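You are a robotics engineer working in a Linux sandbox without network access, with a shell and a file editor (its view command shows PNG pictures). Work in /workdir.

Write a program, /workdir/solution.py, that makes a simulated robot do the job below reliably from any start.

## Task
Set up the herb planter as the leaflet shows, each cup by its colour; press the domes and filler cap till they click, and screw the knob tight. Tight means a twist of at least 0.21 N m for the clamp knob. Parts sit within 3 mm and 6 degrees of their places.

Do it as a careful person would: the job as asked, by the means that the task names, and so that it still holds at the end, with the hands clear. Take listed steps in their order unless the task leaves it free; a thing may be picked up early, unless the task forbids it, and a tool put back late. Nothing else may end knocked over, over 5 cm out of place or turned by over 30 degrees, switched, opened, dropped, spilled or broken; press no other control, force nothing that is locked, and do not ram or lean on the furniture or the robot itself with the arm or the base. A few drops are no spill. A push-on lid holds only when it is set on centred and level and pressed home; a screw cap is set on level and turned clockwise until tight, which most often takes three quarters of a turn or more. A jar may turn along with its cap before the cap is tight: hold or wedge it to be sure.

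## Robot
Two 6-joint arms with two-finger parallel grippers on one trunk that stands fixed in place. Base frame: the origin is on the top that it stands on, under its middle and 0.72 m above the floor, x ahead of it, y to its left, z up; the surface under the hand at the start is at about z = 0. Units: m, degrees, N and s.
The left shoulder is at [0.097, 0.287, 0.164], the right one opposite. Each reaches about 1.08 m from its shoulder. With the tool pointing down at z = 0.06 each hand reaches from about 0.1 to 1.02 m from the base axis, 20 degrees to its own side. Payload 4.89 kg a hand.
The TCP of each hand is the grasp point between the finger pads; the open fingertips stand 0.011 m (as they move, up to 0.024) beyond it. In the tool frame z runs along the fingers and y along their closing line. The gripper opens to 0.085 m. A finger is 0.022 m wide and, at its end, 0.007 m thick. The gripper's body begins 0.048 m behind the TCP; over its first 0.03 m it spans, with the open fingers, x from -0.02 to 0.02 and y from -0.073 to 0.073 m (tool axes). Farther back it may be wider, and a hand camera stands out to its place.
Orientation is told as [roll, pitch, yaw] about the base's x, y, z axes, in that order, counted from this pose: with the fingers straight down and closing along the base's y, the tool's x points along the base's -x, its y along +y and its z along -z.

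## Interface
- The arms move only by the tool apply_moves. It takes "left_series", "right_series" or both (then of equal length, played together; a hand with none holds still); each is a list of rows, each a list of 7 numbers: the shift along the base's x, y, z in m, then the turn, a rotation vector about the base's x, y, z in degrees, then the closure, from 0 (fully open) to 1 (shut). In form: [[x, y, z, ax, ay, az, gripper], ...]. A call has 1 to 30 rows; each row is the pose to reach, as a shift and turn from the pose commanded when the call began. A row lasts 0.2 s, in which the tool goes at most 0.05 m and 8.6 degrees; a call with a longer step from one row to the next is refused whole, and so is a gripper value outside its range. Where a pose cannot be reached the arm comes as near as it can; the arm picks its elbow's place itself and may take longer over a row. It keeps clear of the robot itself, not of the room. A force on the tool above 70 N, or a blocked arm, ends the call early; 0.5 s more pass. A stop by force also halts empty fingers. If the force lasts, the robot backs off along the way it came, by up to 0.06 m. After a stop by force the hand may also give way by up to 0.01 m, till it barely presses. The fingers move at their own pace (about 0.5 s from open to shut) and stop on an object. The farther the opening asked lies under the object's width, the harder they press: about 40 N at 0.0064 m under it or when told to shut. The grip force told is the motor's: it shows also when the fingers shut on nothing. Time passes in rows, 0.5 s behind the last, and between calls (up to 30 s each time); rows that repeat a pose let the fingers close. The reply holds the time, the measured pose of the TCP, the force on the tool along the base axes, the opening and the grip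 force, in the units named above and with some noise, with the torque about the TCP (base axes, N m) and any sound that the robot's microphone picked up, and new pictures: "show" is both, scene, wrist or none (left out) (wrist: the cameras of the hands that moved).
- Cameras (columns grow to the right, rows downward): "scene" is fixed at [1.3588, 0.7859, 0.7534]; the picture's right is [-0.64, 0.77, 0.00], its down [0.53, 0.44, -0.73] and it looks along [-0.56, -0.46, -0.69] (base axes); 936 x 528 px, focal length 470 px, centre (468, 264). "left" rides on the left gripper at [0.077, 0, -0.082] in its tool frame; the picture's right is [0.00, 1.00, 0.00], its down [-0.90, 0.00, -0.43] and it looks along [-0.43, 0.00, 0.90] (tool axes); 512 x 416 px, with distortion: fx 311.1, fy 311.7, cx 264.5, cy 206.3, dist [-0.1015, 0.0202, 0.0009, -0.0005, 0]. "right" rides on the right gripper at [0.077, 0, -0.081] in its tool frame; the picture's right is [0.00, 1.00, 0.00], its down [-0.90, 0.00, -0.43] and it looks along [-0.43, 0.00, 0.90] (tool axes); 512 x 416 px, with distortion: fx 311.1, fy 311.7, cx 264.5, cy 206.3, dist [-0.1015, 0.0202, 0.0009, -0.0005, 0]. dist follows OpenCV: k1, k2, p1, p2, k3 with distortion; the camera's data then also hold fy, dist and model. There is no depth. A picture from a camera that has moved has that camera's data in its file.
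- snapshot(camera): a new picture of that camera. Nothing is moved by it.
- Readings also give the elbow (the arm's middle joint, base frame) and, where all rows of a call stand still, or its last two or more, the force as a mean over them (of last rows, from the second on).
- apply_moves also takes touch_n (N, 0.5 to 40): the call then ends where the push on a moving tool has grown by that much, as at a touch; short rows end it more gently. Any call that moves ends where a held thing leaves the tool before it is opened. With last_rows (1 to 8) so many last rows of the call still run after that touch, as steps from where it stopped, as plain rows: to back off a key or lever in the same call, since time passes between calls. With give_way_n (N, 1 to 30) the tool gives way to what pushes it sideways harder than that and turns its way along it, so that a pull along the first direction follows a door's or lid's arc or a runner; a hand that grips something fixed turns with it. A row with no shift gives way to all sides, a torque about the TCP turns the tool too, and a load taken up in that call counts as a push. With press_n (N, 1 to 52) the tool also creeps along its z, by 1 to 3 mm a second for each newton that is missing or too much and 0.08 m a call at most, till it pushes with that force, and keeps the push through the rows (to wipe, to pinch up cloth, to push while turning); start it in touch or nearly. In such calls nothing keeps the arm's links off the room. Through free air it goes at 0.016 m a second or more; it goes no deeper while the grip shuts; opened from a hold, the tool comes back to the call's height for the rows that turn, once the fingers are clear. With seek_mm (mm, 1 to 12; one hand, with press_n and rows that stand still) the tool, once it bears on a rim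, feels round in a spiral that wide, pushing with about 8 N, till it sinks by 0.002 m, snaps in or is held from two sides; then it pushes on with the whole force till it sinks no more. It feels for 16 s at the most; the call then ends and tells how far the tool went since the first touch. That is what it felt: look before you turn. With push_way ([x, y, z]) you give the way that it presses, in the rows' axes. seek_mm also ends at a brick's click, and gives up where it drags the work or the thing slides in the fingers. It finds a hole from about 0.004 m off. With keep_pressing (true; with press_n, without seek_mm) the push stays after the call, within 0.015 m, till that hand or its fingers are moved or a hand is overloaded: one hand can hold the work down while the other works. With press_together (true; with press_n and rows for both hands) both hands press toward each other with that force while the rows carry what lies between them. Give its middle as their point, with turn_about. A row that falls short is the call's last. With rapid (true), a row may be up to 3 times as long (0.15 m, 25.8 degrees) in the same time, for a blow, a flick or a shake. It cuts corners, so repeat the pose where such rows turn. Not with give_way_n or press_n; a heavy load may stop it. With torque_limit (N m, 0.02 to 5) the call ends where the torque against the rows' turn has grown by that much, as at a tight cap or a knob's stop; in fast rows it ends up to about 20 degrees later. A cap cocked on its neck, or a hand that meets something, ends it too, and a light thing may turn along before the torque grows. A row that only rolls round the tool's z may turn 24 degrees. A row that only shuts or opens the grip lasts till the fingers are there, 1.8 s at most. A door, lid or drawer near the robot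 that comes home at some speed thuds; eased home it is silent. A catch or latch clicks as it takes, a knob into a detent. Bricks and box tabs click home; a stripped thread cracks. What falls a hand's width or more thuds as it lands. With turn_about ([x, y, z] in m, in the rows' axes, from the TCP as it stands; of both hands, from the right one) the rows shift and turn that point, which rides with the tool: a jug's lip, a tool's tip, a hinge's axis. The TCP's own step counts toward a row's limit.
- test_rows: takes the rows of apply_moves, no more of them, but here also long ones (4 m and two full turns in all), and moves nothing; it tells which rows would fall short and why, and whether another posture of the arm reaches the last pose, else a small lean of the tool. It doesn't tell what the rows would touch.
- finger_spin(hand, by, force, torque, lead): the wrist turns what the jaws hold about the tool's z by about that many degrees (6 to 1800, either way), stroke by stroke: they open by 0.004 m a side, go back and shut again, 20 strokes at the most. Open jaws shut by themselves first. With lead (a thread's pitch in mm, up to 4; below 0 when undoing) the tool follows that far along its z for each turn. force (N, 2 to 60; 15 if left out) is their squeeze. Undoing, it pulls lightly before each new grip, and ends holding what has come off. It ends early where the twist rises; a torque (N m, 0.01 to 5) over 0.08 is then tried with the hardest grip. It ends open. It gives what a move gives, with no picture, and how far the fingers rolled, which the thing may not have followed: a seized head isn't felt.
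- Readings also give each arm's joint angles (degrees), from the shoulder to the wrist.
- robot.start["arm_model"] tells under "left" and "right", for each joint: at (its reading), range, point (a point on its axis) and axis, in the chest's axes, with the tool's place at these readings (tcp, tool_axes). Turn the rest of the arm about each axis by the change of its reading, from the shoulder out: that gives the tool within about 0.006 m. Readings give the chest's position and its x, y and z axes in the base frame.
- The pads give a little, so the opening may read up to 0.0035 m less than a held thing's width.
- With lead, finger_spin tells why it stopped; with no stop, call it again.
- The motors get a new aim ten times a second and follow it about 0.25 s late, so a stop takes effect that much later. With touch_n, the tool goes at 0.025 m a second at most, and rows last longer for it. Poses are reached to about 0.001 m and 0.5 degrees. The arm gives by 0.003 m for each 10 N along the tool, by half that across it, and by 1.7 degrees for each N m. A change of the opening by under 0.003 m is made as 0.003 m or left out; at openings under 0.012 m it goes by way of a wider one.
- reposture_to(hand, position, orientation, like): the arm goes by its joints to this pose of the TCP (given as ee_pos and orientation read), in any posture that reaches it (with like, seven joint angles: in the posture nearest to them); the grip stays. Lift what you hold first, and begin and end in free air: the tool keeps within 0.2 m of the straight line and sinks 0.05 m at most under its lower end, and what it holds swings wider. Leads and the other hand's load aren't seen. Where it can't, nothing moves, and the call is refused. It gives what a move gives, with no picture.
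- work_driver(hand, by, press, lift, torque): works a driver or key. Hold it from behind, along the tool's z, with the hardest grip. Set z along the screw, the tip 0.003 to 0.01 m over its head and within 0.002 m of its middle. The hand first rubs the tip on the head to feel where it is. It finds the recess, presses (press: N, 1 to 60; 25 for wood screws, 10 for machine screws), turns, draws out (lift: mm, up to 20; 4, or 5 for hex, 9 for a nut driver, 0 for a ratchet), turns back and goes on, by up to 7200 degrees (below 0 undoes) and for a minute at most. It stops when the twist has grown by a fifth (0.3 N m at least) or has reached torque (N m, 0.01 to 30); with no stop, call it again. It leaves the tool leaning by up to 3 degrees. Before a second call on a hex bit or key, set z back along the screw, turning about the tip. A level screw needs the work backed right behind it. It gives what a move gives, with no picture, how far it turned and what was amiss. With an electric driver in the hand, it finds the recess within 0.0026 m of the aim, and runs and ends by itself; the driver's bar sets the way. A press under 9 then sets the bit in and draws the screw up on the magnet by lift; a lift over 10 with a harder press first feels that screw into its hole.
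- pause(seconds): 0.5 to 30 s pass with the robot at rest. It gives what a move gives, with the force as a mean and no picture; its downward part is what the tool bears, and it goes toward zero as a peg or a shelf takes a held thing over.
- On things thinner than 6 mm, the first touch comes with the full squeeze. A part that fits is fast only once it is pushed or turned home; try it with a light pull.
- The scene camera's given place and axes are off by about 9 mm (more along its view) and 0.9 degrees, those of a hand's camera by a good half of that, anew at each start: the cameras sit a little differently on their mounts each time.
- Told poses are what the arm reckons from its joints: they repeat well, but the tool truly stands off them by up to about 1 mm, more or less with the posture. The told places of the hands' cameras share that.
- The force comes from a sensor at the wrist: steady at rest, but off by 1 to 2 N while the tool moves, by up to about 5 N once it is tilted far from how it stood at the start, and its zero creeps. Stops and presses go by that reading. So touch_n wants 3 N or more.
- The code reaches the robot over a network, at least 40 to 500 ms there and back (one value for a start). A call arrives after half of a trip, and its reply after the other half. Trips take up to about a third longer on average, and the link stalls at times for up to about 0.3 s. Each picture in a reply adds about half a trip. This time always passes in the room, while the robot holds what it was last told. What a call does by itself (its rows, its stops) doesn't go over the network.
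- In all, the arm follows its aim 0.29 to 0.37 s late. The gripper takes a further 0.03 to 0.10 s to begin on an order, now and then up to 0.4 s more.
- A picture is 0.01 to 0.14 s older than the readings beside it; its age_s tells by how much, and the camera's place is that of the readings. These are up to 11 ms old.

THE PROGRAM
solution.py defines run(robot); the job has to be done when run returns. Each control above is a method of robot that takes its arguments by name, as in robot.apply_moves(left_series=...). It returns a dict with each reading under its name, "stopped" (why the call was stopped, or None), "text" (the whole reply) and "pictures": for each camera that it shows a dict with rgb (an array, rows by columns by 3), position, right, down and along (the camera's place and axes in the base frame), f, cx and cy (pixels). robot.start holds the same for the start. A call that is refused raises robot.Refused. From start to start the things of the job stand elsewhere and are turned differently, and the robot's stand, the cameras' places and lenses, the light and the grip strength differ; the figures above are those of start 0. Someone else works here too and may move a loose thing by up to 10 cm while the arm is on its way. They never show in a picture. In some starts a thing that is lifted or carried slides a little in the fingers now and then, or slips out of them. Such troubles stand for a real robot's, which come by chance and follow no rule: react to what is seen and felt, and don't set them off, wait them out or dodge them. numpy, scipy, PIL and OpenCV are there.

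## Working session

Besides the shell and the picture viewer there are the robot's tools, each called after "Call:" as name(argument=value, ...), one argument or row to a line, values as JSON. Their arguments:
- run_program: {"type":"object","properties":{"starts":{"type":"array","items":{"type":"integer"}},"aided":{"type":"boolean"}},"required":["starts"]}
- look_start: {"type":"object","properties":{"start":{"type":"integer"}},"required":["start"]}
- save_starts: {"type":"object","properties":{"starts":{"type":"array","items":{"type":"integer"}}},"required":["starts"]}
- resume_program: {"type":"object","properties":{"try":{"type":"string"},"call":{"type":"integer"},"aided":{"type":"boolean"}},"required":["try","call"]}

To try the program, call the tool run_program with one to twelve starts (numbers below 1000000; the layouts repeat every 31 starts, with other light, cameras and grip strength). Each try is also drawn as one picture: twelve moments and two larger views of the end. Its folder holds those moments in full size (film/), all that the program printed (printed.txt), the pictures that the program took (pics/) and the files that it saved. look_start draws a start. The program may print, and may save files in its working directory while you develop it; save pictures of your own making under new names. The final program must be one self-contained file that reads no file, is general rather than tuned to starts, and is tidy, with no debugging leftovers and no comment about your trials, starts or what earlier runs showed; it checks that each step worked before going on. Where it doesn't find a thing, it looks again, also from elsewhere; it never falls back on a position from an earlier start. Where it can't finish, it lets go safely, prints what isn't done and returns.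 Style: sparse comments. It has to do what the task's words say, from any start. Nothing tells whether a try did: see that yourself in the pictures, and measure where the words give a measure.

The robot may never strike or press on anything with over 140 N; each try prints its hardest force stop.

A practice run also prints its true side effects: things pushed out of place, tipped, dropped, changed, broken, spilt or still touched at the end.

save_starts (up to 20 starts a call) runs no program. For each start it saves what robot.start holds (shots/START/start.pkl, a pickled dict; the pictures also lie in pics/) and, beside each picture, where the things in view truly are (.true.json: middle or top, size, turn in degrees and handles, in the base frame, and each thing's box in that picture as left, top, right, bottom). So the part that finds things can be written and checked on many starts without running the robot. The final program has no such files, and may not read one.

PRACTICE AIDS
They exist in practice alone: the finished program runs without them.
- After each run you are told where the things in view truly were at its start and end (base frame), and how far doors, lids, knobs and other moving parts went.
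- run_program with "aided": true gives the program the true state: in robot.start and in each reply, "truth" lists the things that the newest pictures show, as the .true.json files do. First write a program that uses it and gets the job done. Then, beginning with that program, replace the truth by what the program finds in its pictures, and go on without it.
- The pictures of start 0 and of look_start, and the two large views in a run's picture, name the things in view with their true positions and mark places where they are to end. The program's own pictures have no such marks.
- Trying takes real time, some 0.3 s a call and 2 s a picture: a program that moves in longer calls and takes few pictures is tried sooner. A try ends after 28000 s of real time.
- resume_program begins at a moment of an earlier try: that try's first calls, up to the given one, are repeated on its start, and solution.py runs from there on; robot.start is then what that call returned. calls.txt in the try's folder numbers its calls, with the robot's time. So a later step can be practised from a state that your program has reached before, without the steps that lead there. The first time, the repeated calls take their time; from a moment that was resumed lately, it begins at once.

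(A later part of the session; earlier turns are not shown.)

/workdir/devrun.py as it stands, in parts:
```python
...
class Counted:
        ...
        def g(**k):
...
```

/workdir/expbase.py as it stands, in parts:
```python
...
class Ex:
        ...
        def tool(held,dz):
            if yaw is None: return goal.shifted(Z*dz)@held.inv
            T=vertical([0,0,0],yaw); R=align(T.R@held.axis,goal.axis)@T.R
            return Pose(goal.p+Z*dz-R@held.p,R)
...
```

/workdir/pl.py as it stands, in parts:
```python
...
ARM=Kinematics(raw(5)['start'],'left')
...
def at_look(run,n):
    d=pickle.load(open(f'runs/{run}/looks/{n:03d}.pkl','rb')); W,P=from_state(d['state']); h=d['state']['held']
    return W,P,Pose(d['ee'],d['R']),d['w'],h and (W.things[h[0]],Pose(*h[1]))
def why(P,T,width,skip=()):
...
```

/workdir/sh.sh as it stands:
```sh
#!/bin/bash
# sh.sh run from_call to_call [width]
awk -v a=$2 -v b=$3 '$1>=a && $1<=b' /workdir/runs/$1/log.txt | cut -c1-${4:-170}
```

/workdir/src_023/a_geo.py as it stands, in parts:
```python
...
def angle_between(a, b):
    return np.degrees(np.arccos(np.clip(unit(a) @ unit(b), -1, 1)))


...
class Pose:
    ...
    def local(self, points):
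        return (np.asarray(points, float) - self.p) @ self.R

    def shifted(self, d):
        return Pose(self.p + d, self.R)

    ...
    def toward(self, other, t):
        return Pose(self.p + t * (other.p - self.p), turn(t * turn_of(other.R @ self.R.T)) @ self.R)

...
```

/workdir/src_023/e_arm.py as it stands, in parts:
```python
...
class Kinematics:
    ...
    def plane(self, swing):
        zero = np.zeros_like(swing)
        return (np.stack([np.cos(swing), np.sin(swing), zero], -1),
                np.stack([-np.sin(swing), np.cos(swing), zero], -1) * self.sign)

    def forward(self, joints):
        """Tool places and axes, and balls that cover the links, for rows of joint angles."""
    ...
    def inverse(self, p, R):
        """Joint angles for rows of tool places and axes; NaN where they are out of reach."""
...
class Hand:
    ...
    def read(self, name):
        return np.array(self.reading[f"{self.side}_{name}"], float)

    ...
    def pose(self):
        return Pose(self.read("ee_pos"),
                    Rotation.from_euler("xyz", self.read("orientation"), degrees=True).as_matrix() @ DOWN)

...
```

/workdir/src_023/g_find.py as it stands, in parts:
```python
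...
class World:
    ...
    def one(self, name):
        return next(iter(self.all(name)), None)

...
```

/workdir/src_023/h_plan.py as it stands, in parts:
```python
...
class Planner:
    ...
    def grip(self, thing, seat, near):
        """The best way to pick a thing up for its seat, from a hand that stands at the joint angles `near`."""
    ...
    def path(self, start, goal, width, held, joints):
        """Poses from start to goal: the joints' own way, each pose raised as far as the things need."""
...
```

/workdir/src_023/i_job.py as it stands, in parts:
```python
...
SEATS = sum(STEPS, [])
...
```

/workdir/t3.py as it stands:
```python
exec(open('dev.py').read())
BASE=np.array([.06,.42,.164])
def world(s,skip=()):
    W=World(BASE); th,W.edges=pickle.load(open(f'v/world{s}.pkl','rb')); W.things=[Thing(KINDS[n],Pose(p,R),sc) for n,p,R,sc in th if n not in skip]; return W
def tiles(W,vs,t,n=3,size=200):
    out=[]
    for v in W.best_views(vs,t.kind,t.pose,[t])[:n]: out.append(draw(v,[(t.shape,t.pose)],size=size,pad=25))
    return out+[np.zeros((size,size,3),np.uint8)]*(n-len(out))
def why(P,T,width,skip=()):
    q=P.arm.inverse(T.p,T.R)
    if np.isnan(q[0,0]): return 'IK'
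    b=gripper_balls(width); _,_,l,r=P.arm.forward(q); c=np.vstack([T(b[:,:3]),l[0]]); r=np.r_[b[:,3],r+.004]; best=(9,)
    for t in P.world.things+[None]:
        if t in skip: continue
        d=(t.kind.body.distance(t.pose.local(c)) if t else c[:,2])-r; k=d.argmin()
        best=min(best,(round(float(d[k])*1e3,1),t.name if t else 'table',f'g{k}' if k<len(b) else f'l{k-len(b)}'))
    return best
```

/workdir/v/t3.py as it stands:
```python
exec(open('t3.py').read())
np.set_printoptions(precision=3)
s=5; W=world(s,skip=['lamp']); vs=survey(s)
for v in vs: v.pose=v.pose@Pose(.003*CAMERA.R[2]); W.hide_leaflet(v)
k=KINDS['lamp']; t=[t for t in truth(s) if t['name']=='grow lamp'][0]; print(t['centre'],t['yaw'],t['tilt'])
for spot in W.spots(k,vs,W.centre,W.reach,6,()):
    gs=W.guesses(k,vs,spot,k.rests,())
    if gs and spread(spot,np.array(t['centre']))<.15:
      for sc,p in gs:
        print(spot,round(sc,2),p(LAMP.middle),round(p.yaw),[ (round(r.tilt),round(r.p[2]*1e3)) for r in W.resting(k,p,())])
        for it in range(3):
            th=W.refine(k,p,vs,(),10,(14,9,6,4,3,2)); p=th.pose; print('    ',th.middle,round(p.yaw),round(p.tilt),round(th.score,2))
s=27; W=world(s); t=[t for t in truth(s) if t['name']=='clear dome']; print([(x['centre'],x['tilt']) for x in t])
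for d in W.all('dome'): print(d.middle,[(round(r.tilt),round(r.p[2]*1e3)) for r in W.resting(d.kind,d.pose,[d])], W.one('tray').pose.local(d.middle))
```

```bash
cd /workdir && cat pl.py; sed -n 1,200p src/e_arm.py; ./sh.sh 023_start245 225 245 170; ./sh.sh 023_start245 430 460 170
```

```text
exec(open('t3.py').read())
import time
np.set_printoptions(precision=0,suppress=True)
ARM=Kinematics(raw(5)['start'],'left')
def from_state(st):
    W=World(BASE); W.edges=st['edges']
    for n,p,R,sc,home in st['things']:
        t=Thing(SEATED_DECK if n=='deck' and home else KINDS[n],Pose(p,turn(turn_of(R))),sc); t.home=home; W.things.append(t)
    return W,Planner(W,ARM)
def at_look(run,n):
    d=pickle.load(open(f'runs/{run}/looks/{n:03d}.pkl','rb')); W,P=from_state(d['state']); h=d['state']['held']
    return W,P,Pose(d['ee'],d['R']),d['w'],h and (W.things[h[0]],Pose(*h[1]))
def why(P,T,width,skip=()):
    q=P.arm.inverse(T.p,T.R)
    if np.isnan(q[0,0]): return 'IK'
    b=gripper_balls(width); _,_,l,r=P.arm.forward(q); c=np.vstack([T(b[:,:3]),l[0]]); r=np.r_[b[:,3],r+.004]; out=[]
    for t in P.world.things+[None]:
        if t in skip: continue
        d=(t.kind.body.distance(t.pose.local(c)) if t else c[:,2])-r; k=d.argmin()
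        out.append((round(float(d[k])*1e3,1),t.name if t else 'table',f'g{k}' if k<len(b) else f'l{k-len(b)}'))
    return sorted(out)[:3],q[0]


# ---------------------------------------------------------------- arm and gripper

FULL_OPENING = 0.0853
CAMERA = Pose([0.0772, -0.0008, -0.0818], np.array([[0, 1, 0], [-0.9027, 0, -0.4302], [-0.4302, 0, 0.9027]]).T)


def fingertip(width):
    """How far the fingertips stand beyond the TCP."""
    return np.interp(width, [0.02, 0.034, 0.047, 0.06, 0.072, 0.085], [24, 23.1, 21.5, 19, 15.8, 11.2]) * MM


def fingers(width):
    """What the hand's own camera sees of the gripper."""
    half, tip, solids = width / 2 / MM, fingertip(width) / MM - 1.5, [box(-16, 16, -38, 38, -70, -52)]
    for x, inner, outer, back, front in ((11, 0, 7, 38, 0), (9, 0, 13, 45, 8), (14, 0, 22, 50, 33),
                                         (16, 0, 32, 75, 46)):
        for low, high in ((half + inner, half + outer), (-half - outer, -half - inner)):
            solids.append(box(-x, x, low, high, tip - back, tip - front))
    return Shape(solids, step=100)


def beads(a, b, radius, count):
    return [(*p, radius) for p in np.linspace(a, b, count)]


def gripper_balls(width):
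    """Balls that cover the fingers, the body, the camera and the box across from it."""
    half, tip, balls = width / 2 / MM, fingertip(width) / MM, [(0, 0, -84, 39), (80, 0, -96, 25), (50, 0, -112, 15)]
    for s in (-1, 1):
        for x in (-7.5, 0, 7.5):
            balls += beads((x, s * (half + 3.5), tip - 3.8), (x, s * (half + 3.5), tip - 31), 3.8, 5)
        balls += [(x, s * (half + y), tip - 1.5, 1.6) for x in (-9.7, 9.7) for y in (1.6, 5.5)]
        balls += beads((0, s * (half + 5), tip - 15), (0, s * (half + 5), tip - 35), 7.5, 3)
        for x in (-8, 8):
            balls.append((x, s * (half + 8), tip - 46, 11))
            balls += beads((x, s * (half + 23), tip - 50), (x, s * (57 + half / 10), -68 - half / 2), 11, 5)
        balls += beads((-44, s * 9, -88), (-44, s * 9, -110), 10, 3) + [(0, s * 32, -85, 14)]
    balls += [(*point, 10) for point in circle(29, -109, n=12) / MM] + beads((0, 0, -125), (0, 0, -150), 40, 2)
    return np.array(balls) * MM


class Kinematics:
    """Closed-form model of one arm; the right arm is the left one mirrored."""

    def __init__(self, start, side):
        model = start["arm_model"][side]
        points = np.array(model["point"] + [model["tcp"]])[[0, 1, 3, 4, 5, 6, 7]]
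        self.sign = 1 if side == "left" else -1
        self.base = points[0] + start["chest position"] if "chest position" in start else points[0] + 0.164 * Z
        self.limits = np.array(model["range"])[[0, 1, 3, 4, 5, 6]] + [[2, -2]]
        self.limits[2, 0] = 12
        self.shoulder, self.upper, self.fore, self.wrist, self.side, self.palm = 0.138, 0.425, 0.392, 0.1, 0.134, 0.242

    def plane(self, swing):
        zero = np.zeros_like(swing)
        return (np.stack([np.cos(swing), np.sin(swing), zero], -1),
                np.stack([-np.sin(swing), np.cos(swing), zero], -1) * self.sign)

    def forward(self, joints):
        """Tool places and axes, and balls that cover the links, for rows of joint angles."""
        q = np.radians(np.atleast_2d(joints))
        ahead, left = self.plane(-self.sign * q[:, 0])

        def leaning(angle):
            return np.sin(angle)[:, None] * ahead + np.cos(angle)[:, None] * Z

        pitch = q[:, 1] + q[:, 2] - q[:, 3] + np.pi / 2
        elbow = self.base + self.upper * leaning(q[:, 1])
        wrist = elbow + self.fore * leaning(q[:, 1] + q[:, 2])
        link, second = leaning(pitch), wrist - self.side * left
        z = np.sin(q[:, 4:5]) * leaning(pitch + np.pi / 2) - np.cos(q[:, 4:5]) * left
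        spin = self.sign * q[:, 5:6]
        x = -np.cos(spin) * link + np.sin(spin) * np.cross(z, link)
        third, neck = second + self.wrist * link, elbow - 0.09 * leaning(q[:, 1])
        parts = [(self.base - 0.158 * left, self.base - 0.11 * left, 0.057, 2),
                 (self.base - self.shoulder * left, neck - self.shoulder * left, 0.05, 12),
                 (neck - self.shoulder * left, elbow - self.shoulder * left, 0.069, 4),
                 (elbow - 0.15 * left, elbow - 0.02 * left, 0.06, 4), (elbow, wrist, 0.043, 11),
                 (wrist + 0.025 * left, second, 0.05, 5), (second - 0.03 * link, third, 0.05, 4),
                 (third - 0.03 * z, third + 0.02 * z, 0.05, 2), (third + 0.05 * z, third + 0.08 * z, 0.044, 2),
                 (0.82 * wrist + 0.18 * elbow + 0.02 * left, wrist + 0.025 * left, 0.05, 3)]
        centres = np.concatenate([np.linspace(a, b, n, axis=1) for a, b, _, n in parts], 1)
        radii = np.concatenate([np.full(n, r) for _, _, r, n in parts])
        return third + self.palm * z, np.stack([x, np.cross(z, x), z], -1), centres, radii

    def inverse(self, p, R):
        """Joint angles for rows of tool places and axes; NaN where they are out of reach."""
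        p, R = np.reshape(p, (-1, 3)), np.reshape(R, (-1, 3, 3))
        z = R[:, :, 2]
        third = p - self.palm * z - self.base
        with np.errstate(invalid="ignore"):
            swing = np.arctan2(third[:, 1], third[:, 0]) + self.sign * np.arcsin(self.side / spread(third, 0))
            ahead, left = self.plane(swing)
            link = np.cross(z, left) * self.sign
            link /= np.linalg.norm(link, axis=1, keepdims=True)
            wrist = third - self.wrist * link
            out, up = np.sum(wrist * ahead, 1), wrist[:, 2]
            bend = np.arccos((out ** 2 + up ** 2 - self.upper ** 2 - self.fore ** 2) / (2 * self.upper * self.fore))
            lift = np.arctan2(out, up) - np.arctan2(self.fore * np.sin(bend), self.upper + self.fore * np.cos(bend))
            pitch = np.arctan2(np.sum(link * ahead, 1), link[:, 2])
            spin = np.arctan2(np.sum(R[:, :, 0] * np.cross(z, link), 1), -np.sum(R[:, :, 0] * link, 1))
            q = np.degrees(np.stack([-self.sign * swing, lift, bend, lift + bend - pitch + np.pi / 2,
                                     np.arccos(-np.sum(z * left, 1)), self.sign * spin], 1))
        q[:, 3] = (q[:, 3] + 76) % 360 - 76
        good = ((q >= self.limits[:, 0]) & (q <= self.limits[:, 1])).all(1) & (np.abs(q[:, 4] - 90) < 70)
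        q[~good] = np.nan
        return q


class Hand:
    def __init__(self, robot, side):
        self.robot, self.side, self.reading, self.closure = robot, side, robot.start, 0.0
        self.sounds = []
        self.arm = Kinematics(robot.start, side)

    def read(self, name):
        return np.array(self.reading[f"{self.side}_{name}"], float)

    @property
    def pose(self):
        return Pose(self.read("ee_pos"),
                    Rotation.from_euler("xyz", self.read("orientation"), degrees=True).as_matrix() @ DOWN)

    @property
    def joints(self):
        return self.read("joint angles")[[0, 1, 3, 4, 5, 6]]

    @property
    def width(self):
        return float(self.read("gripper_width"))

    @property
    def aperture(self):
        return (1 - self.closure) * FULL_OPENING

    @property
    def said(self):
        """The lines of the last reply that aren't readings."""
        return " ".join(line for line in self.reading["text"].splitlines()
                        if not line.startswith(("left", "right", "chest", "time_s")))

    @property
    def clicked(self):
        """Whether a click has been heard since `sounds` was cleared, and no pop after it."""
        return next((sound != "pop" for sound in self.sounds[::-1] if sound in ("snap", "click", "pop")), False)

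    def holds(self, width):
        return self.width > 0.55 * width and self.read("gripper_force") > 1

    def call(self, control, **options):
        self.reading = getattr(self.robot, control)(**options)
        self.sounds += re.findall(r"\w+", " ".join(re.findall(r"heard:(.*)", self.reading["text"])))
        return self.reading

    def follow(self, poses, **options):
        """Plays a list of closely spaced poses; returns why it was stopped, if it was."""
        origin, poses = self.pose, list(poses)
        while poses:
            rows = []
            while poses and len(rows) < 30:
                last = poses.pop(0)
                rows.append([*map(float, last.p - origin.p), *map(float, turn_of(last.R @ origin.R.T)), self.closure])
                if np.linalg.norm(rows[-1][3:6]) > 165:
                    break
            if self.call("apply_moves", **{f"{self.side}_series": rows}, show="none", **options)["stopped"]:
                return self.reading["stopped"]
            origin = last
        return None

    def aim_at(self, width):
        """Sets the opening that the fingers take with the next move."""
        self.closure = float(np.clip(1 - width / FULL_OPENING, 0, 1))

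    def open_to(self, width):
        self.aim_at(width)
        self.call("apply_moves", **{f"{self.side}_series": [[0.0] * 6 + [self.closure]]}, show="none")


def between(a, b, step=0.04):
    count = max(np.linalg.norm(b.p - a.p) / step, np.linalg.norm(turn_of(b.R @ a.R.T)) / 8, 1)
    return [a.toward(b, t) for t in np.linspace(0, 1, int(np.ceil(count)) + 1)[1:]]
225 422s hold pellet [-0.4  0.1 -0.1] -0.2 0.63 [-1.2  0.1 -0.4] -1.3 0.66
225 422s anchor deck [ 0.2 -0.1 -0. ] 0.01 0.79
225 422s host yellow [0.2 0.1 0. ] -0.00 0.66
231 435s down pellet left -0.3 [ 0.1 -0.4] [-0.2  0.2  2.4] [-5.  2.  1.] 30.7
234 438s confirm pellet [-0.6  0.3 -0.6] tilt 0.5 yaw 0.0 0.54
234 438s ==== STEP 9 pellet cpu 61
236 444s sight pellet [ 0.8  0.3 -0.6] tilt 5 score 0.75
236 444s MISHAP advance NoWay  
237 448s make_way leaflet
237 448s leaflet_goals ['pellet'] [(-1, array([28.3, 28.3, -0. ])), (-1, array([40., -0., -0.])), (-1, array([49.5, 49.5,  0. ]))]
237 448s move_leaflet -0.016 [28.3 28.3 -0. ]
241 473s leaflet True [ 1.7 -1.7 -0. ] -0.013442091917049481 0.7264576267608178
244 481s leaflet grip 0.0028 [-1.1  1.8  1.4] [-0.  -0.2  0.1]
245 483s leaflet carried 0.0031 [-1.5  1.7 -1. ] [-0.1  0.   0.2]
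433 823s grip cap tilt 8 direct False w 27.7/27.8 [-0.1  0.2 -0.3] [-0.2  0.3  0.3] 29.8
434 825s resting [163, 163, 177, 169, 172]
436 829s hold cap [-0.   0.1  0. ] 0.1 0.69 [-0.   0.1 -0.4] 1.7 0.76
438 834s stopped touch
438 834s aside cap [745.3 286.1  13.9] tilt 90 tool 8 [-0.3  0.1  0.2]
442 839s sight cap [-0.1 -0.1 -0.2] tilt 90 score 0.77
444 843s sight cap [-0.1 -0.3 -0. ] tilt 90 score 0.80
446 851s HARD hardest press of base, trunk or arm so far: 82 N
446 851s stopped stopped in row 8 (left hand): the arm was blocked (forearm on something outside); the commanded pose is now th
446 851s MISHAP advance Astray the hand was stopped 
451 860s anchor deck [0.1 0.  0.1] 0.04 0.85
453 866s track cap -0.03 [(array([-73.9, -35. ,   0. ]), 90, 0.71)]
453 866s sight cap [-73.9 -35.    0. ] tilt 90 score 0.71
455 871s sight cap [0.2 0.1 0. ] tilt 90 score 0.82
458 880s grip cap tilt 15 direct False w 27.7/27.8 [-0.7  0.1  0.3] [-0.5  0.4 -0.1] 29.6
459 882s resting [246, 151]
```

```bash
cd /workdir && grep -E "^ *44[4-9]" runs/023_start245/calls.txt | cut -c1-400; ./sh.sh 023_start245 445 447 500;  cat > v/a1.py <<'E'
exec(open('pl.py').read())
for n in (442,444):
    W,P,T,w,held=at_look('023_start245',n)
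    print(n,T.p*1e3,angle_between(T.axis,-Z),why(P,T,w))
for t in W.things: print(t.name,t.home,t.middle*1e3,round(t.pose.yaw),round(t.pose.tilt),round(t.score,2))
cap=W.one('cap'); g=P.grip(cap,SEATS[15],P.arm.inverse(T.p,T.R)[0])
for s in np.linspace(0,1,9): print(why(P,g.hover.toward(g.tool,s),g.opening,[cap]))
E
python v/a1.py
```

```text
444 843.0 s snapshot
445 846.1 s apply_moves
446 850.9 s apply_moves
447 852.7 s apply_moves
448 856.9 s apply_moves
449 857.0 s snapshot
446 851s HARD hardest press of base, trunk or arm so far: 82 N
446 851s stopped stopped in row 8 (left hand): the arm was blocked (forearm on something outside); the commanded pose is now th
446 851s MISHAP advance Astray the hand was stopped 
442 [731. 314. 207.] 14.65944535875207 ([(78.7, 'dome', 'g19'), (81.6, 'pellet', 'g19'), (93.5, 'yellow', 'g19')], array([  -4.,   20.,   92.,  126.,   86., -155.]))
444 [683. 237.  93.] 38.16045103475551 ([(25.6, 'pellet', 'g28'), (27.0, 'tank', 'g26'), (27.6, 'dome', 'g28')], array([  16.,   30.,  108.,  161.,  121., -142.]))
tank False [584. 365.  41.] 53 0 0.91
tray False [891. 474.  19.] 45 0 0.84
leaflet False [386. 611. 132.] 55 0 0.85
stand False [452.  18.  19.] 45 0 0.7
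deck True [598. 355.  87.] 53 0 0.62
lamp False [489. -47.  17.] 45 0 0.7
post False [534.  61. 108.] 44 0 0.72
blue True [519. 304.  65.] 53 0 0.54
orange True [626. 445.  65.] 53 0 0.62
yellow True [677. 406.  65.] 53 0 0.6
purple True [571. 265.  65.] 53 0 0.61
stick True [612. 301.  61.] 53 0 0.63
cap False [735. 280.  14.] 32 90 0.77
knob False [685. 684.  10.] 0 0 0.84
pump True [566. 343.  34.] 53 0 0.73
pellet True [625. 445.  74.] 53 0 0.64
pellet True [519. 304.  74.] 53 0 0.63
pellet True [677. 406.  74.] 53 0 0.63
pellet True [571. 265.  74.] 53 0 0.66
dome True [571. 265. 104.] 53 0 0.61
dome True [677. 406. 104.] 53 0 0.56
dome True [519. 304. 104.] 53 0 0.55
dome True [626. 445. 104.] 53 0 0.54
([(28.5, 'dome', 'g28'), (29.2, 'tank', 'g26'), (29.9, 'purple', 'g27')], array([  16.,   30.,  108.,  161.,  121., -142.]))
([(24.5, 'tank', 'g26'), (26.9, 'pellet', 'g29'), (28.0, 'dome', 'g29')], array([  15.,   31.,  107.,  162.,  121., -142.]))
([(19.8, 'tank', 'g26'), (25.8, 'pellet', 'g30'), (26.2, 'deck', 'g26')], array([  15.,   32.,  107.,  163.,  121., -143.]))
([(15.1, 'tank', 'g26'), (21.5, 'deck', 'g26'), (25.6, 'dome', 'g30')], array([  14.,   33.,  107.,  164.,  121., -143.]))
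([(14.4, 'tank', 'g27'), (20.7, 'deck', 'g27'), (23.8, 'stick', 'g28')], array([  14.,   34.,  107.,  165.,  120., -144.]))
([(12.4, 'tank', 'g27'), (17.4, 'deck', 'g27'), (21.5, 'stick', 'g29')], array([  13.,   35.,  106.,  166.,  120., -144.]))
([(9.0, 'tank', 'g28'), (15.3, 'deck', 'g28'), (18.2, 'dome', 'l34')], array([  13.,   37.,  106.,  167.,  120., -145.]))
([(8.2, 'tank', 'g29'), (10.2, 'dome', 'l34'), (10.4, 'table', 'g57')], array([  12.,   38.,  106.,  168.,  120., -145.]))
([(2.6, 'table', 'g57'), (3.4, 'dome', 'l34'), (6.4, 'dome', 'l35')], array([  12.,   39.,  105.,  169.,  120., -146.]))
```

View /workdir/runs/023_start245/film.png

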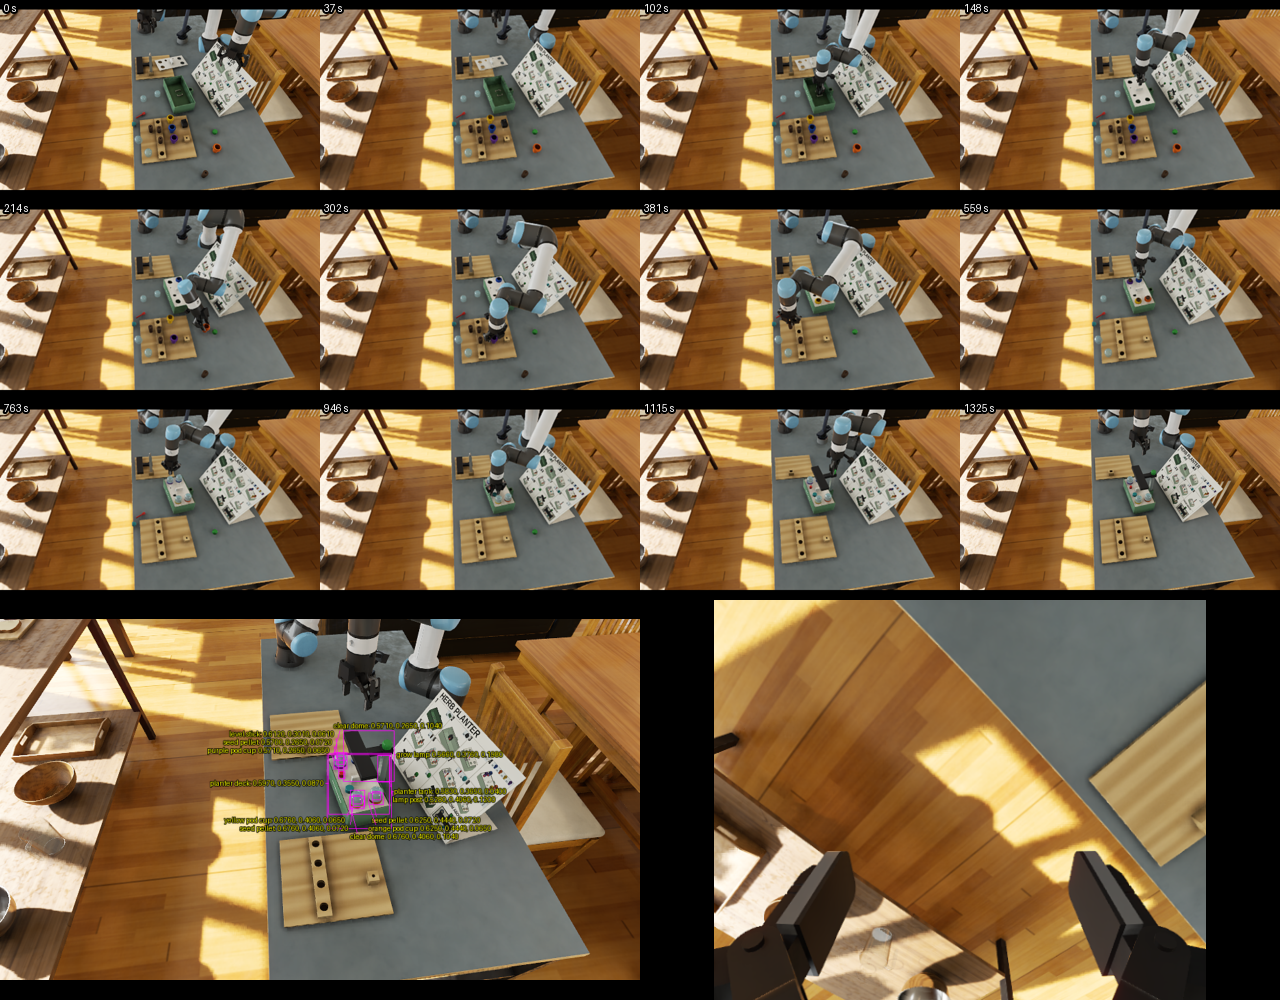

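```bash
cd /workdir && grep -H "blocked" runs/0[12]*_start*/log.txt | cut -c1-200; cat > v/a1.py <<'E'
exec(open('pl.py').read())
W,P,T,w,held=at_look('023_start245',444)
cap=W.one('cap'); g=P.grip(cap,SEATS[15],P.arm.inverse(T.p,T.R)[0])
def frame(q):
    q=np.radians(q); a,l=[v[0] for v in ARM.plane(np.array([-q[0]]))]
    lean=lambda t: np.sin(t)*a+np.cos(t)*Z
    e=ARM.base+.425*lean(q[1]); u=lean(q[1]+q[2]); return Pose(e+.392*u,np.c_[u,l,np.cross(u,l)])
for s in (0.8,0.9,1):
    T=g.hover.toward(g.tool,s); F=frame(ARM.inverse(T.p,T.R)[0]); print(s,F.p*1e3)
    for t in W.things:
        pts=F.local(t.pose(t.shape.points)); c=pts.copy(); c[:,0]-=np.clip(c[:,0],-.392,0); d=np.linalg.norm(c,axis=1); k=d.argmin()
        if d[k]<.12: print('  ',t.name,pts[k]*1e3,round(d[k]*1e3))
E
python v/a1.py; ls runs/023_start245 runs/023_start245/film; cat runs/023_start245/printed.txt | head
```

```text
runs/013_start22/log.txt:349 691s stopped stopped in row 9 (left hand): the arm was blocked (forearm on something outside); the commanded pose is now th
runs/013_start22/log.txt:354 699s stopped stopped in row 9 (left hand): the arm was blocked (forearm on something outside); the commanded pose is now th
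runs/013_start22/log.txt:359 708s stopped stopped in row 9 (left hand): the arm was blocked (forearm on something outside); the commanded pose is now th
runs/013_start22/log.txt:364 717s stopped stopped in row 9 (left hand): the arm was blocked (forearm on something outside); the commanded pose is now th
runs/013_start22/log.txt:369 726s stopped stopped in row 9 (left hand): the arm was blocked (forearm on something outside); the commanded pose is now th
runs/013_start22/log.txt:374 734s stopped stopped in row 9 (left hand): the arm was blocked (forearm on something outside); the commanded pose is now th
runs/013_start22/log.txt:379 743s stopped stopped in row 9 (left hand): the arm was blocked (forearm on something outside); the commanded pose is now th
runs/013_start22/log.txt:384 752s stopped stopped in row 9 (left hand): the arm was blocked (forearm on something outside); the commanded pose is now th
runs/013_start22/log.txt:389 760s stopped stopped in row 9 (left hand): the arm was blocked (forearm on something outside); the commanded pose is now th
runs/013_start22/log.txt:394 769s stopped stopped in row 9 (left hand): the arm was blocked (forearm on something outside); the commanded pose is now th
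runs/013_start22/log.txt:399 778s stopped stopped in row 9 (left hand): the arm was blocked (forearm on something outside); the commanded pose is now th
runs/013_start22/log.txt:403 785s stopped stopped in row 9 (left hand): the arm was blocked (forearm on something outside); the commanded pose is now th
runs/013_start22/log.txt:407 792s stopped stopped in row 9 (left hand): the arm was blocked (forearm on something outside); the commanded pose is now th
runs/013_start5/log.txt:42 105s stopped stopped in row 7 (left hand): the arm was blocked (forearm on something outside); the commanded pose is now th
runs/016_start1/log.txt:94 195s stopped stopped in row 8 (left hand): the arm was blocked (upper arm on something outside); the commanded pose is now 
runs/016_start1/log.txt:102 209s stopped stopped in row 8 (left hand): the arm was blocked (upper arm on something outside); the commanded pose is now 
runs/023_start245/log.txt:446 851s stopped stopped in row 8 (left hand): the arm was blocked (forearm on something outside); the commanded pose is now th
0.8 [541. 314. 190.]
   tank [ 61.  18. -99.] 118
   deck [ 87.  55. -33.] 108
   blue [ 74.  -3. -63.] 98
   purple [ 95. -28. -36.] 105
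   stick [116.   3.  -7.] 116
   pellet [ 62.  -7. -59.] 86
   pellet [ 87. -32. -27.] 96
   dome [ 74. -29. -19.] 82
   dome [ 48.  -8. -50.] 70
0.9 [544. 317. 184.]
   tank [ 57.  21. -94.] 112
   deck [ 81.  51. -30.] 101
   blue [ 68.  -7. -60.] 91
   purple [ 88. -31. -33.] 99
   stick [109.  -1.  -4.] 109
   pellet [ 56. -10. -57.] 80
   pellet [ 81. -35. -24.] 91
   dome [ 67. -33. -16.] 77
   dome [ 42. -11. -48.] 65
1 [547. 320. 177.]
   tank [ 53.  20. -90.] 106
   deck [ 75.  48. -26.] 93
   blue [ 62. -10. -58.] 85
   purple [ 82. -35. -31.] 94
   stick [103.  -5.  -0.] 103
   pump [ 99.  22. -58.] 117
   pellet [ 50. -13. -54.] 75
   pellet [ 74. -39. -21.] 86
   dome [ 61. -36. -14.] 72
   dome [ 38. -11. -44.] 59
runs/023_start245:
calls.txt
film
film.png
log.txt
looks
pics
printed.txt
solution.py
state0.pkl
state1.pkl
state10.pkl
state11.pkl
state12.pkl
state13.pkl
state14.pkl
state15.pkl
state16.pkl
state17.pkl
state17e.pkl
state18.pkl
state18e.pkl
state2.pkl
state3.pkl
state4.pkl
state5.pkl
state6.pkl
state7.pkl
state8.pkl
state9.pkl

runs/023_start245/film:
00_0s.png
01_37s.png
02_102s.png
03_148s.png
04_214s.png
05_302s.png
06_381s.png
07_559s.png
08_763s.png
09_946s.png
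10_1115s.png
11_1325s.png
Done.
```

```bash
cd /workdir && cat > v/a1.py <<'E'
exec(open('pl.py').read())
W,P,T,w,held=at_look('023_start264',378)
for t in W.things: print(t.name,t.home,t.middle*1e3,round(t.pose.yaw),round(t.pose.tilt),round(t.score,2))
q=P.arm.inverse(T.p,T.R)[0]
print(T.p*1e3,why(P,T,w))
s=W.one('stick'); g=P.grip(s,SEATS[14],q)
print(g.tool.p*1e3,g.hover.p*1e3,angle_between(g.tool.axis,-Z),g.opening,g.cost)
for ww in (g.opening,.06): print(why(P,g.hover,ww), P.path(T,g.hover,ww,None,q) is not None)
E
python v/a1.py
```

```text
tank False [577. 417.  41.] 46 0 0.9
tray False [891. 545.  19.] 45 0 0.81
leaflet False [337. 587. 132.] 32 0 0.7
stand False [424. 124.  19.] 34 0 0.72
deck True [589. 405.  87.] 46 0 0.75
lamp False [447.  53.  17.] 34 0 0.76
post False [512. 150. 108.] 34 0 0.72
blue True [506. 364.  65.] 46 0 0.52
orange True [628. 491.  65.] 46 0 0.5
yellow True [673. 446.  65.] 46 0 0.58
purple True [552. 319.  65.] 46 0 0.58
stick False [586. 855.   7.] 141 84 0.78
cap False [718. 331.  12.] 0 0 0.85
knob False [1058.  647.   10.] 0 0 0.81
pump True [557. 397.  34.] 46 0 0.67
pellet True [628. 491.  74.] 46 0 0.63
pellet True [506. 364.  74.] 46 0 0.68
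pellet True [673. 446.  74.] 46 0 0.66
pellet True [552. 319.  74.] 46 0 0.61
dome True [628. 491. 104.] 46 0 0.42
dome True [552. 319. 104.] 46 0 0.52
dome True [673. 446. 104.] 46 0 0.45
dome True [506. 364. 104.] 46 0 0.51
[536. 839. 196.] ([(47.0, 'leaflet', 'g1'), (102.8, 'table', 'l0'), (155.2, 'stand', 'l0')], array([-54.,  21.,  88., 108.,  90., -34.]))
[554. 839.  27.] [500. 816.  82.] 46.79035230971649 0.0254 71.26509890346067
([(7.0, 'leaflet', 'l38'), (55.9, 'table', 'g59'), (59.5, 'stick', 'g57')], array([-68.,  25., 133., 195.,  60., -23.])) False
([(7.0, 'leaflet', 'l38'), (56.9, 'table', 'g59'), (63.7, 'stick', 'g56')], array([-68.,  25., 133., 195.,  60., -23.])) False
```

```bash
cd /workdir && cat >> v/a1.py <<'E'
print()
for dz in np.arange(0,.35,.03): print(round(dz,2),why(P,g.hover.shifted(dz*Z),.06))
print()
for d in np.arange(0,.2,.03): print(round(d,2),why(P,g.hover@Pose(-d*Z),.06))
L=W.one('leaflet'); print(L.pose.local(ARM.forward(ARM.inverse(g.hover.p,g.hover.R))[2][0,33:42])*1e3)
E
python v/a1.py | tail -32; grep -n "LEAFLET" src/c_parts.py; sed -n '/^LEAFLET_TOP/,/^$/p' src/c_parts.py
```

```text
([(7.0, 'leaflet', 'l38'), (55.9, 'table', 'g59'), (59.5, 'stick', 'g57')], array([-68.,  25., 133., 195.,  60., -23.])) False
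([(7.0, 'leaflet', 'l38'), (56.9, 'table', 'g59'), (63.7, 'stick', 'g56')], array([-68.,  25., 133., 195.,  60., -23.])) False

0.0 ([(7.0, 'leaflet', 'l38'), (56.9, 'table', 'g59'), (63.7, 'stick', 'g56')], array([-68.,  25., 133., 195.,  60., -23.]))
0.03 ([(-7.9, 'leaflet', 'l38'), (76.7, 'stick', 'g51'), (86.9, 'table', 'g59')], array([-68.,  20., 132., 190.,  60., -23.]))
0.06 ([(-22.8, 'leaflet', 'l38'), (102.7, 'stick', 'g58'), (102.8, 'table', 'l0')], array([-68.,  15., 131., 184.,  60., -23.]))
0.09 ([(-37.7, 'leaflet', 'l38'), (102.8, 'table', 'l0'), (130.8, 'stick', 'g58')], array([-68.,  11., 130., 178.,  60., -23.]))
0.12 ([(-28.3, 'leaflet', 'l38'), (102.8, 'table', 'l0'), (159.7, 'stick', 'g58')], array([-68.,   7., 128., 173.,  60., -23.]))
0.15 ([(-2.7, 'leaflet', 'g34'), (102.8, 'table', 'l0'), (167.5, 'stand', 'l0')], array([-68.,   4., 126., 167.,  60., -23.]))
0.18 ([(16.1, 'leaflet', 'g31'), (102.8, 'table', 'l0'), (167.5, 'stand', 'l0')], array([-68.,   1., 124., 162.,  60., -23.]))
0.21 ([(22.9, 'leaflet', 'l1'), (102.8, 'table', 'l0'), (167.5, 'stand', 'l0')], array([-68.,  -2., 121., 157.,  60., -23.]))
0.24 ([(22.9, 'leaflet', 'l1'), (102.8, 'table', 'l0'), (167.5, 'stand', 'l0')], array([-68.,  -4., 118., 152.,  60., -23.]))
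0.27 ([(22.9, 'leaflet', 'l1'), (102.8, 'table', 'l0'), (167.5, 'stand', 'l0')], array([-68.,  -6., 115., 147.,  60., -23.]))
0.3 ([(22.9, 'leaflet', 'l1'), (102.8, 'table', 'l0'), (167.5, 'stand', 'l0')], array([-68.,  -7., 112., 142.,  60., -23.]))
0.33 ([(22.9, 'leaflet', 'l1'), (102.8, 'table', 'l0'), (167.5, 'stand', 'l0')], array([-68.,  -8., 108., 137.,  60., -23.]))

0.0 ([(7.0, 'leaflet', 'l38'), (56.9, 'table', 'g59'), (63.7, 'stick', 'g56')], array([-68.,  25., 133., 195.,  60., -23.]))
0.03 ([(-4.9, 'leaflet', 'l38'), (77.4, 'table', 'g59'), (87.0, 'stick', 'g57')], array([-70.,  19., 136., 191.,  58., -25.]))
0.06 ([(-17.4, 'leaflet', 'l38'), (97.9, 'table', 'g59'), (110.8, 'stick', 'g57')], array([-72.,  14., 138., 187.,  57., -28.]))
0.09 ([(-30.5, 'leaflet', 'l38'), (102.8, 'table', 'l0'), (134.6, 'stick', 'g57')], array([-75.,   7., 141., 181.,  55., -30.]))
0.12 ([(-44.5, 'leaflet', 'l38'), (102.8, 'table', 'l0'), (158.4, 'stick', 'g57')], array([-78.,   0., 142., 174.,  54., -33.]))
0.15 ([(-32.2, 'leaflet', 'l38'), (102.8, 'table', 'l0'), (170.7, 'tank', 'l0')], array([-81.,  -7., 143., 166.,  52., -37.]))
0.18 ([(-8.1, 'leaflet', 'l1'), (102.8, 'table', 'l0'), (169.2, 'tank', 'l0')], array([-85., -14., 144., 157.,  50., -41.]))
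[[-71. 313. 187.]
 [-48. 281. 187.]
 [-25. 249. 187.]
 [ -2. 216. 187.]
 [ 21. 184. 187.]
 [  1. 170. 169.]
 [ 30. 190. 195.]
 [ 58. 210. 221.]
 [ 86. 230. 248.]]
50:LEAFLET_TOP = np.array([0, 153, 264.3]) * MM
51:LEAFLET = Shape([[rectangle(-211, 211, 0, 3, 0), rectangle(-211, 211, -1.5, 1.5, 0) + LEAFLET_TOP],
97:    Kind("leaflet", LEAFLET, "white", period=360, floor=0), Kind("tank", TANK, "green", period=360, floor=0),
LEAFLET_TOP = np.array([0, 153, 264.3]) * MM
LEAFLET = Shape([[rectangle(-211, 211, 0, 3, 0), rectangle(-211, 211, -1.5, 1.5, 0) + LEAFLET_TOP],
                 box(-211, 211, 3, 193, 0, 3)], step=7)
TANK_WALLS = Shape(walls(8, 72) + walls(3.8, 81) + [box(-130, 130, -70, 70, 0, 4), box(-17, 17, 69, 104, 0, 60),
                                                    box(-54, -2, -2, 38, 4, 14.4)], step=50)
```

```bash
cd /workdir && ./sh.sh 023_start251 70 160 150; echo; ./sh.sh 023_start269 30 56 150
```

```text
70 146s sight blue [-0.5 -0.   0.1] tilt 0 score 0.86
72 152s stopped touch
79 162s track blue 0.04 [(array([-24. ,  44.7,  -0.1]), 0, 0.85)]
79 162s MISHAP advance Astray something is in the way of the blue 
83 168s anchor deck [ 0. -0.  0.] 0.00 0.91
85 172s sight blue [ 0.7  0.5 -0. ] tilt 0 score 0.89
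87 175s sight blue [-0.2 -0.   0.1] tilt 0 score 0.89
91 184s grip blue tilt 0 direct True w 43.6/44.0 [0.  0.4 0.4] [-0.1  0.1  0.2] 29.2
94 190s hold blue [0.3 0.1 0.1] 0.4 0.67 [0.3 0.2 0.5] 0.7 0.68
94 190s anchor deck [-0.   0.4  0. ] 0.01 0.79
97 193s hold blue [-0.1  0.1 -0.1] 0.2 0.66 [-0.1  0.4  0. ] 0.4 0.66
97 193s anchor deck [-0.1  0.1  0.1] 0.03 0.74
101 204s stopped touch
101 204s down blue left -0.2 [ 0.  -0.2] [ 0.  -0.2  0.8] [ 1. -1.  2.] 28.9
104 206s confirm blue [-0.2  0.   0. ] tilt 0.2 yaw 0.0 0.80
104 206s ==== STEP 3 orange cpu 42
106 212s sight orange [0.7 0.2 0. ] tilt 0 score 0.87
108 215s sight orange [-1.  -0.   0.1] tilt 0 score 0.87
111 222s grip orange tilt 15 direct True w 43.9/44.0 [-0.3 -0.5  0.2] [-0.6 -0.8  2. ] 29.2
114 228s hold orange [ 0.3 -0.1 -0.3] 0.4 0.69 [ 0.5 -0.2 -0.5] 0.6 0.72
114 228s anchor deck [ 0.9 -0.2  0.1] -0.03 0.82
117 232s hold orange [ 0.6 -0.   0.2] 0.2 0.71 [ 0.7 -0.1  0.1] 0.2 0.72
117 232s anchor deck [-0.3  0.1 -0. ] 0.10 0.75
122 243s stopped touch
122 243s down orange left 1.6 [ 0.2 -0. ] [-0.7 -0.5  0.9] [  8. -12.   3.] 28.5
125 246s confirm orange [0.5 0.2 0.1] tilt 0.6 yaw -0.0 0.75
125 246s ==== STEP 4 yellow cpu 44
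127 249s sight yellow [-0.2  0.7 -1.9] tilt 77 score 0.60
129 253s sight yellow [-0.9  0.2  2. ] tilt 77 score 0.61
132 261s grip yellow tilt 17 direct False w 43.2/44.0 [-0.   0.2  3.3] [-2.   2.5  6.9] 28.4
133 262s stopped touch
136 266s MISHAP advance Mishap the yellow is stuck 
139 270s sight yellow [-1.1  1.5 -2.1] tilt 77 score 0.61
141 274s sight yellow [-0.  0.  0.] tilt 77 score 0.61
144 282s grip yellow tilt 17 direct False w 42.5/44.0 [0.3 0.  0.3] [-0.8 -1.2 -0.2] 28.6
145 284s resting [0]
147 288s hold yellow [-0.  -0.3 -0. ] 0.0 0.59 [-0.4 -0.2 -0.4] -0.7 0.68
149 292s stopped touch
149 292s aside yellow [710.  204.9   0. ] tilt 0 tool 60 [-0.   0.1  0.3]
153 299s sight yellow [ 0.9  0.2 -0.3] tilt 0 score 0.81
155 302s sight yellow [-0.   0.1  0. ] tilt 0 score 0.85
158 309s grip yellow tilt 0 direct True w 43.6/44.0 [-0.4  0.  -0.1] [-0.3  0.2  0.3] 28.8

30 44s mount [-2.1 -0.9 -1.7] [] 23
30 44s ==== STEP 0 pump cpu 34
32 77s sight pump [-0.3 -0.5  0.1] tilt 0 score 0.74
34 80s track pump 0.38 [(array([-65.1, -40.3,   0. ]), 0, 0.55)]
34 80s sight pump [-65.1 -40.3   0. ] tilt 0 score 0.55
36 85s track pump 0.33 [(array([-27.9, -12. ,  -7.1]), 90, 0.31)]
36 85s sight pump [-3.3  2.1 -0. ] tilt 0 score 0.33
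39 97s grip pump tilt 0 direct True w 44.4/44.0 [-0.6 -0.3  0.5] [-0.6 -0.3 -1.2] 32.9
42 102s hold pump [ 0. -0.  0.] -0.0 0.10 [ 1.8 -0.2  0.7] 1.0 0.16
42 102s hold search pump 50 [-14.5   0.1   3.7] -39.2 0.35
42 102s anchor tank [ 0.1  0.3 -0.3] 0.02 0.66
42 102s MISHAP advance Mishap the pump can't be made out in the fingers 
43 106s resting [0]
45 109s hold pump [ 0.  -0.   0.1] -0.0 0.12 [ 6.6 -0.   1. ] 7.2 0.15
45 109s hold search pump 51 [-8.2 -0.1 26.6] -21.6 0.32
47 114s stopped touch
47 114s aside pump [709.8 330.    0. ] tilt 0 tool 0 [-0.2  0.2 -0.1]
51 119s track pump 0.25 [(array([  8.6, -16.2,   0.6]), 5, 0.5)]
51 119s sight pump [  8.6 -16.2   0.6] tilt 5 score 0.50
53 126s sight pump [ 2.3 -4.1 -0.5] tilt 0 score 0.72
56 133s grip pump tilt 0 direct True w 44.0/44.0 [-0.3 -0.3  0.4] [-0.2  1.  -0.3] 32.7
```

```bash
cd /workdir && cat lk.py; python lk.py 1 3 023_start269:32,34,36,42,51,53:pump
```

```text
exec(open('dev.py').read())
def load_look(run,n):
    d=pickle.load(open(f'runs/{run}/looks/{n:03d}.pkl','rb')); s=d['state']
    v=View(d['pic'],Pose(*s['mount']),s['grey']); T=Pose(d['ee'],d['R']); v.cover(fingers(d['w']).silhouette(v,T),4)
    W=World(np.array([.06,.42,.164])); W.edges=s['edges']
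    for nm,p,R,sc,home in s['things']:
        t=Thing(SEATED_DECK if nm=='deck' and home else KINDS[nm],Pose(p,R),sc); t.home=home; W.things.append(t)
    held=None
    if s['held']: held=(W.things[s['held'][0]],Pose(*s['held'][1])); held[0].pose=T@held[1]
    return v,W,T,held
def looks(run): return sorted(int(os.path.basename(f)[:-4]) for f in glob.glob(f'runs/{run}/looks/*.pkl'))
if __name__=='__main__':
    ims=[];lab=[]; zoom=float(sys.argv[1]); cols=int(sys.argv[2])
    for a in sys.argv[3:]:
        run,ns,*names=a.split(':')
        for n in ns.split(','):
            n=min(looks(run),key=lambda k:abs(k-int(n))); v,W,T,held=load_look(run,n)
            items=[(t.shape,t.pose) for t in W.things if (t.name in names[0].split(',') if names else True) and v.shows(t.pose(t.shape.outline)).mean()>.05]
            ims.append(draw(v,items,zoom=zoom,crop=False)); lab.append(f'{run[-7:]} {n}')
    mont('v/m.png',ims,cols,1,lab)
```

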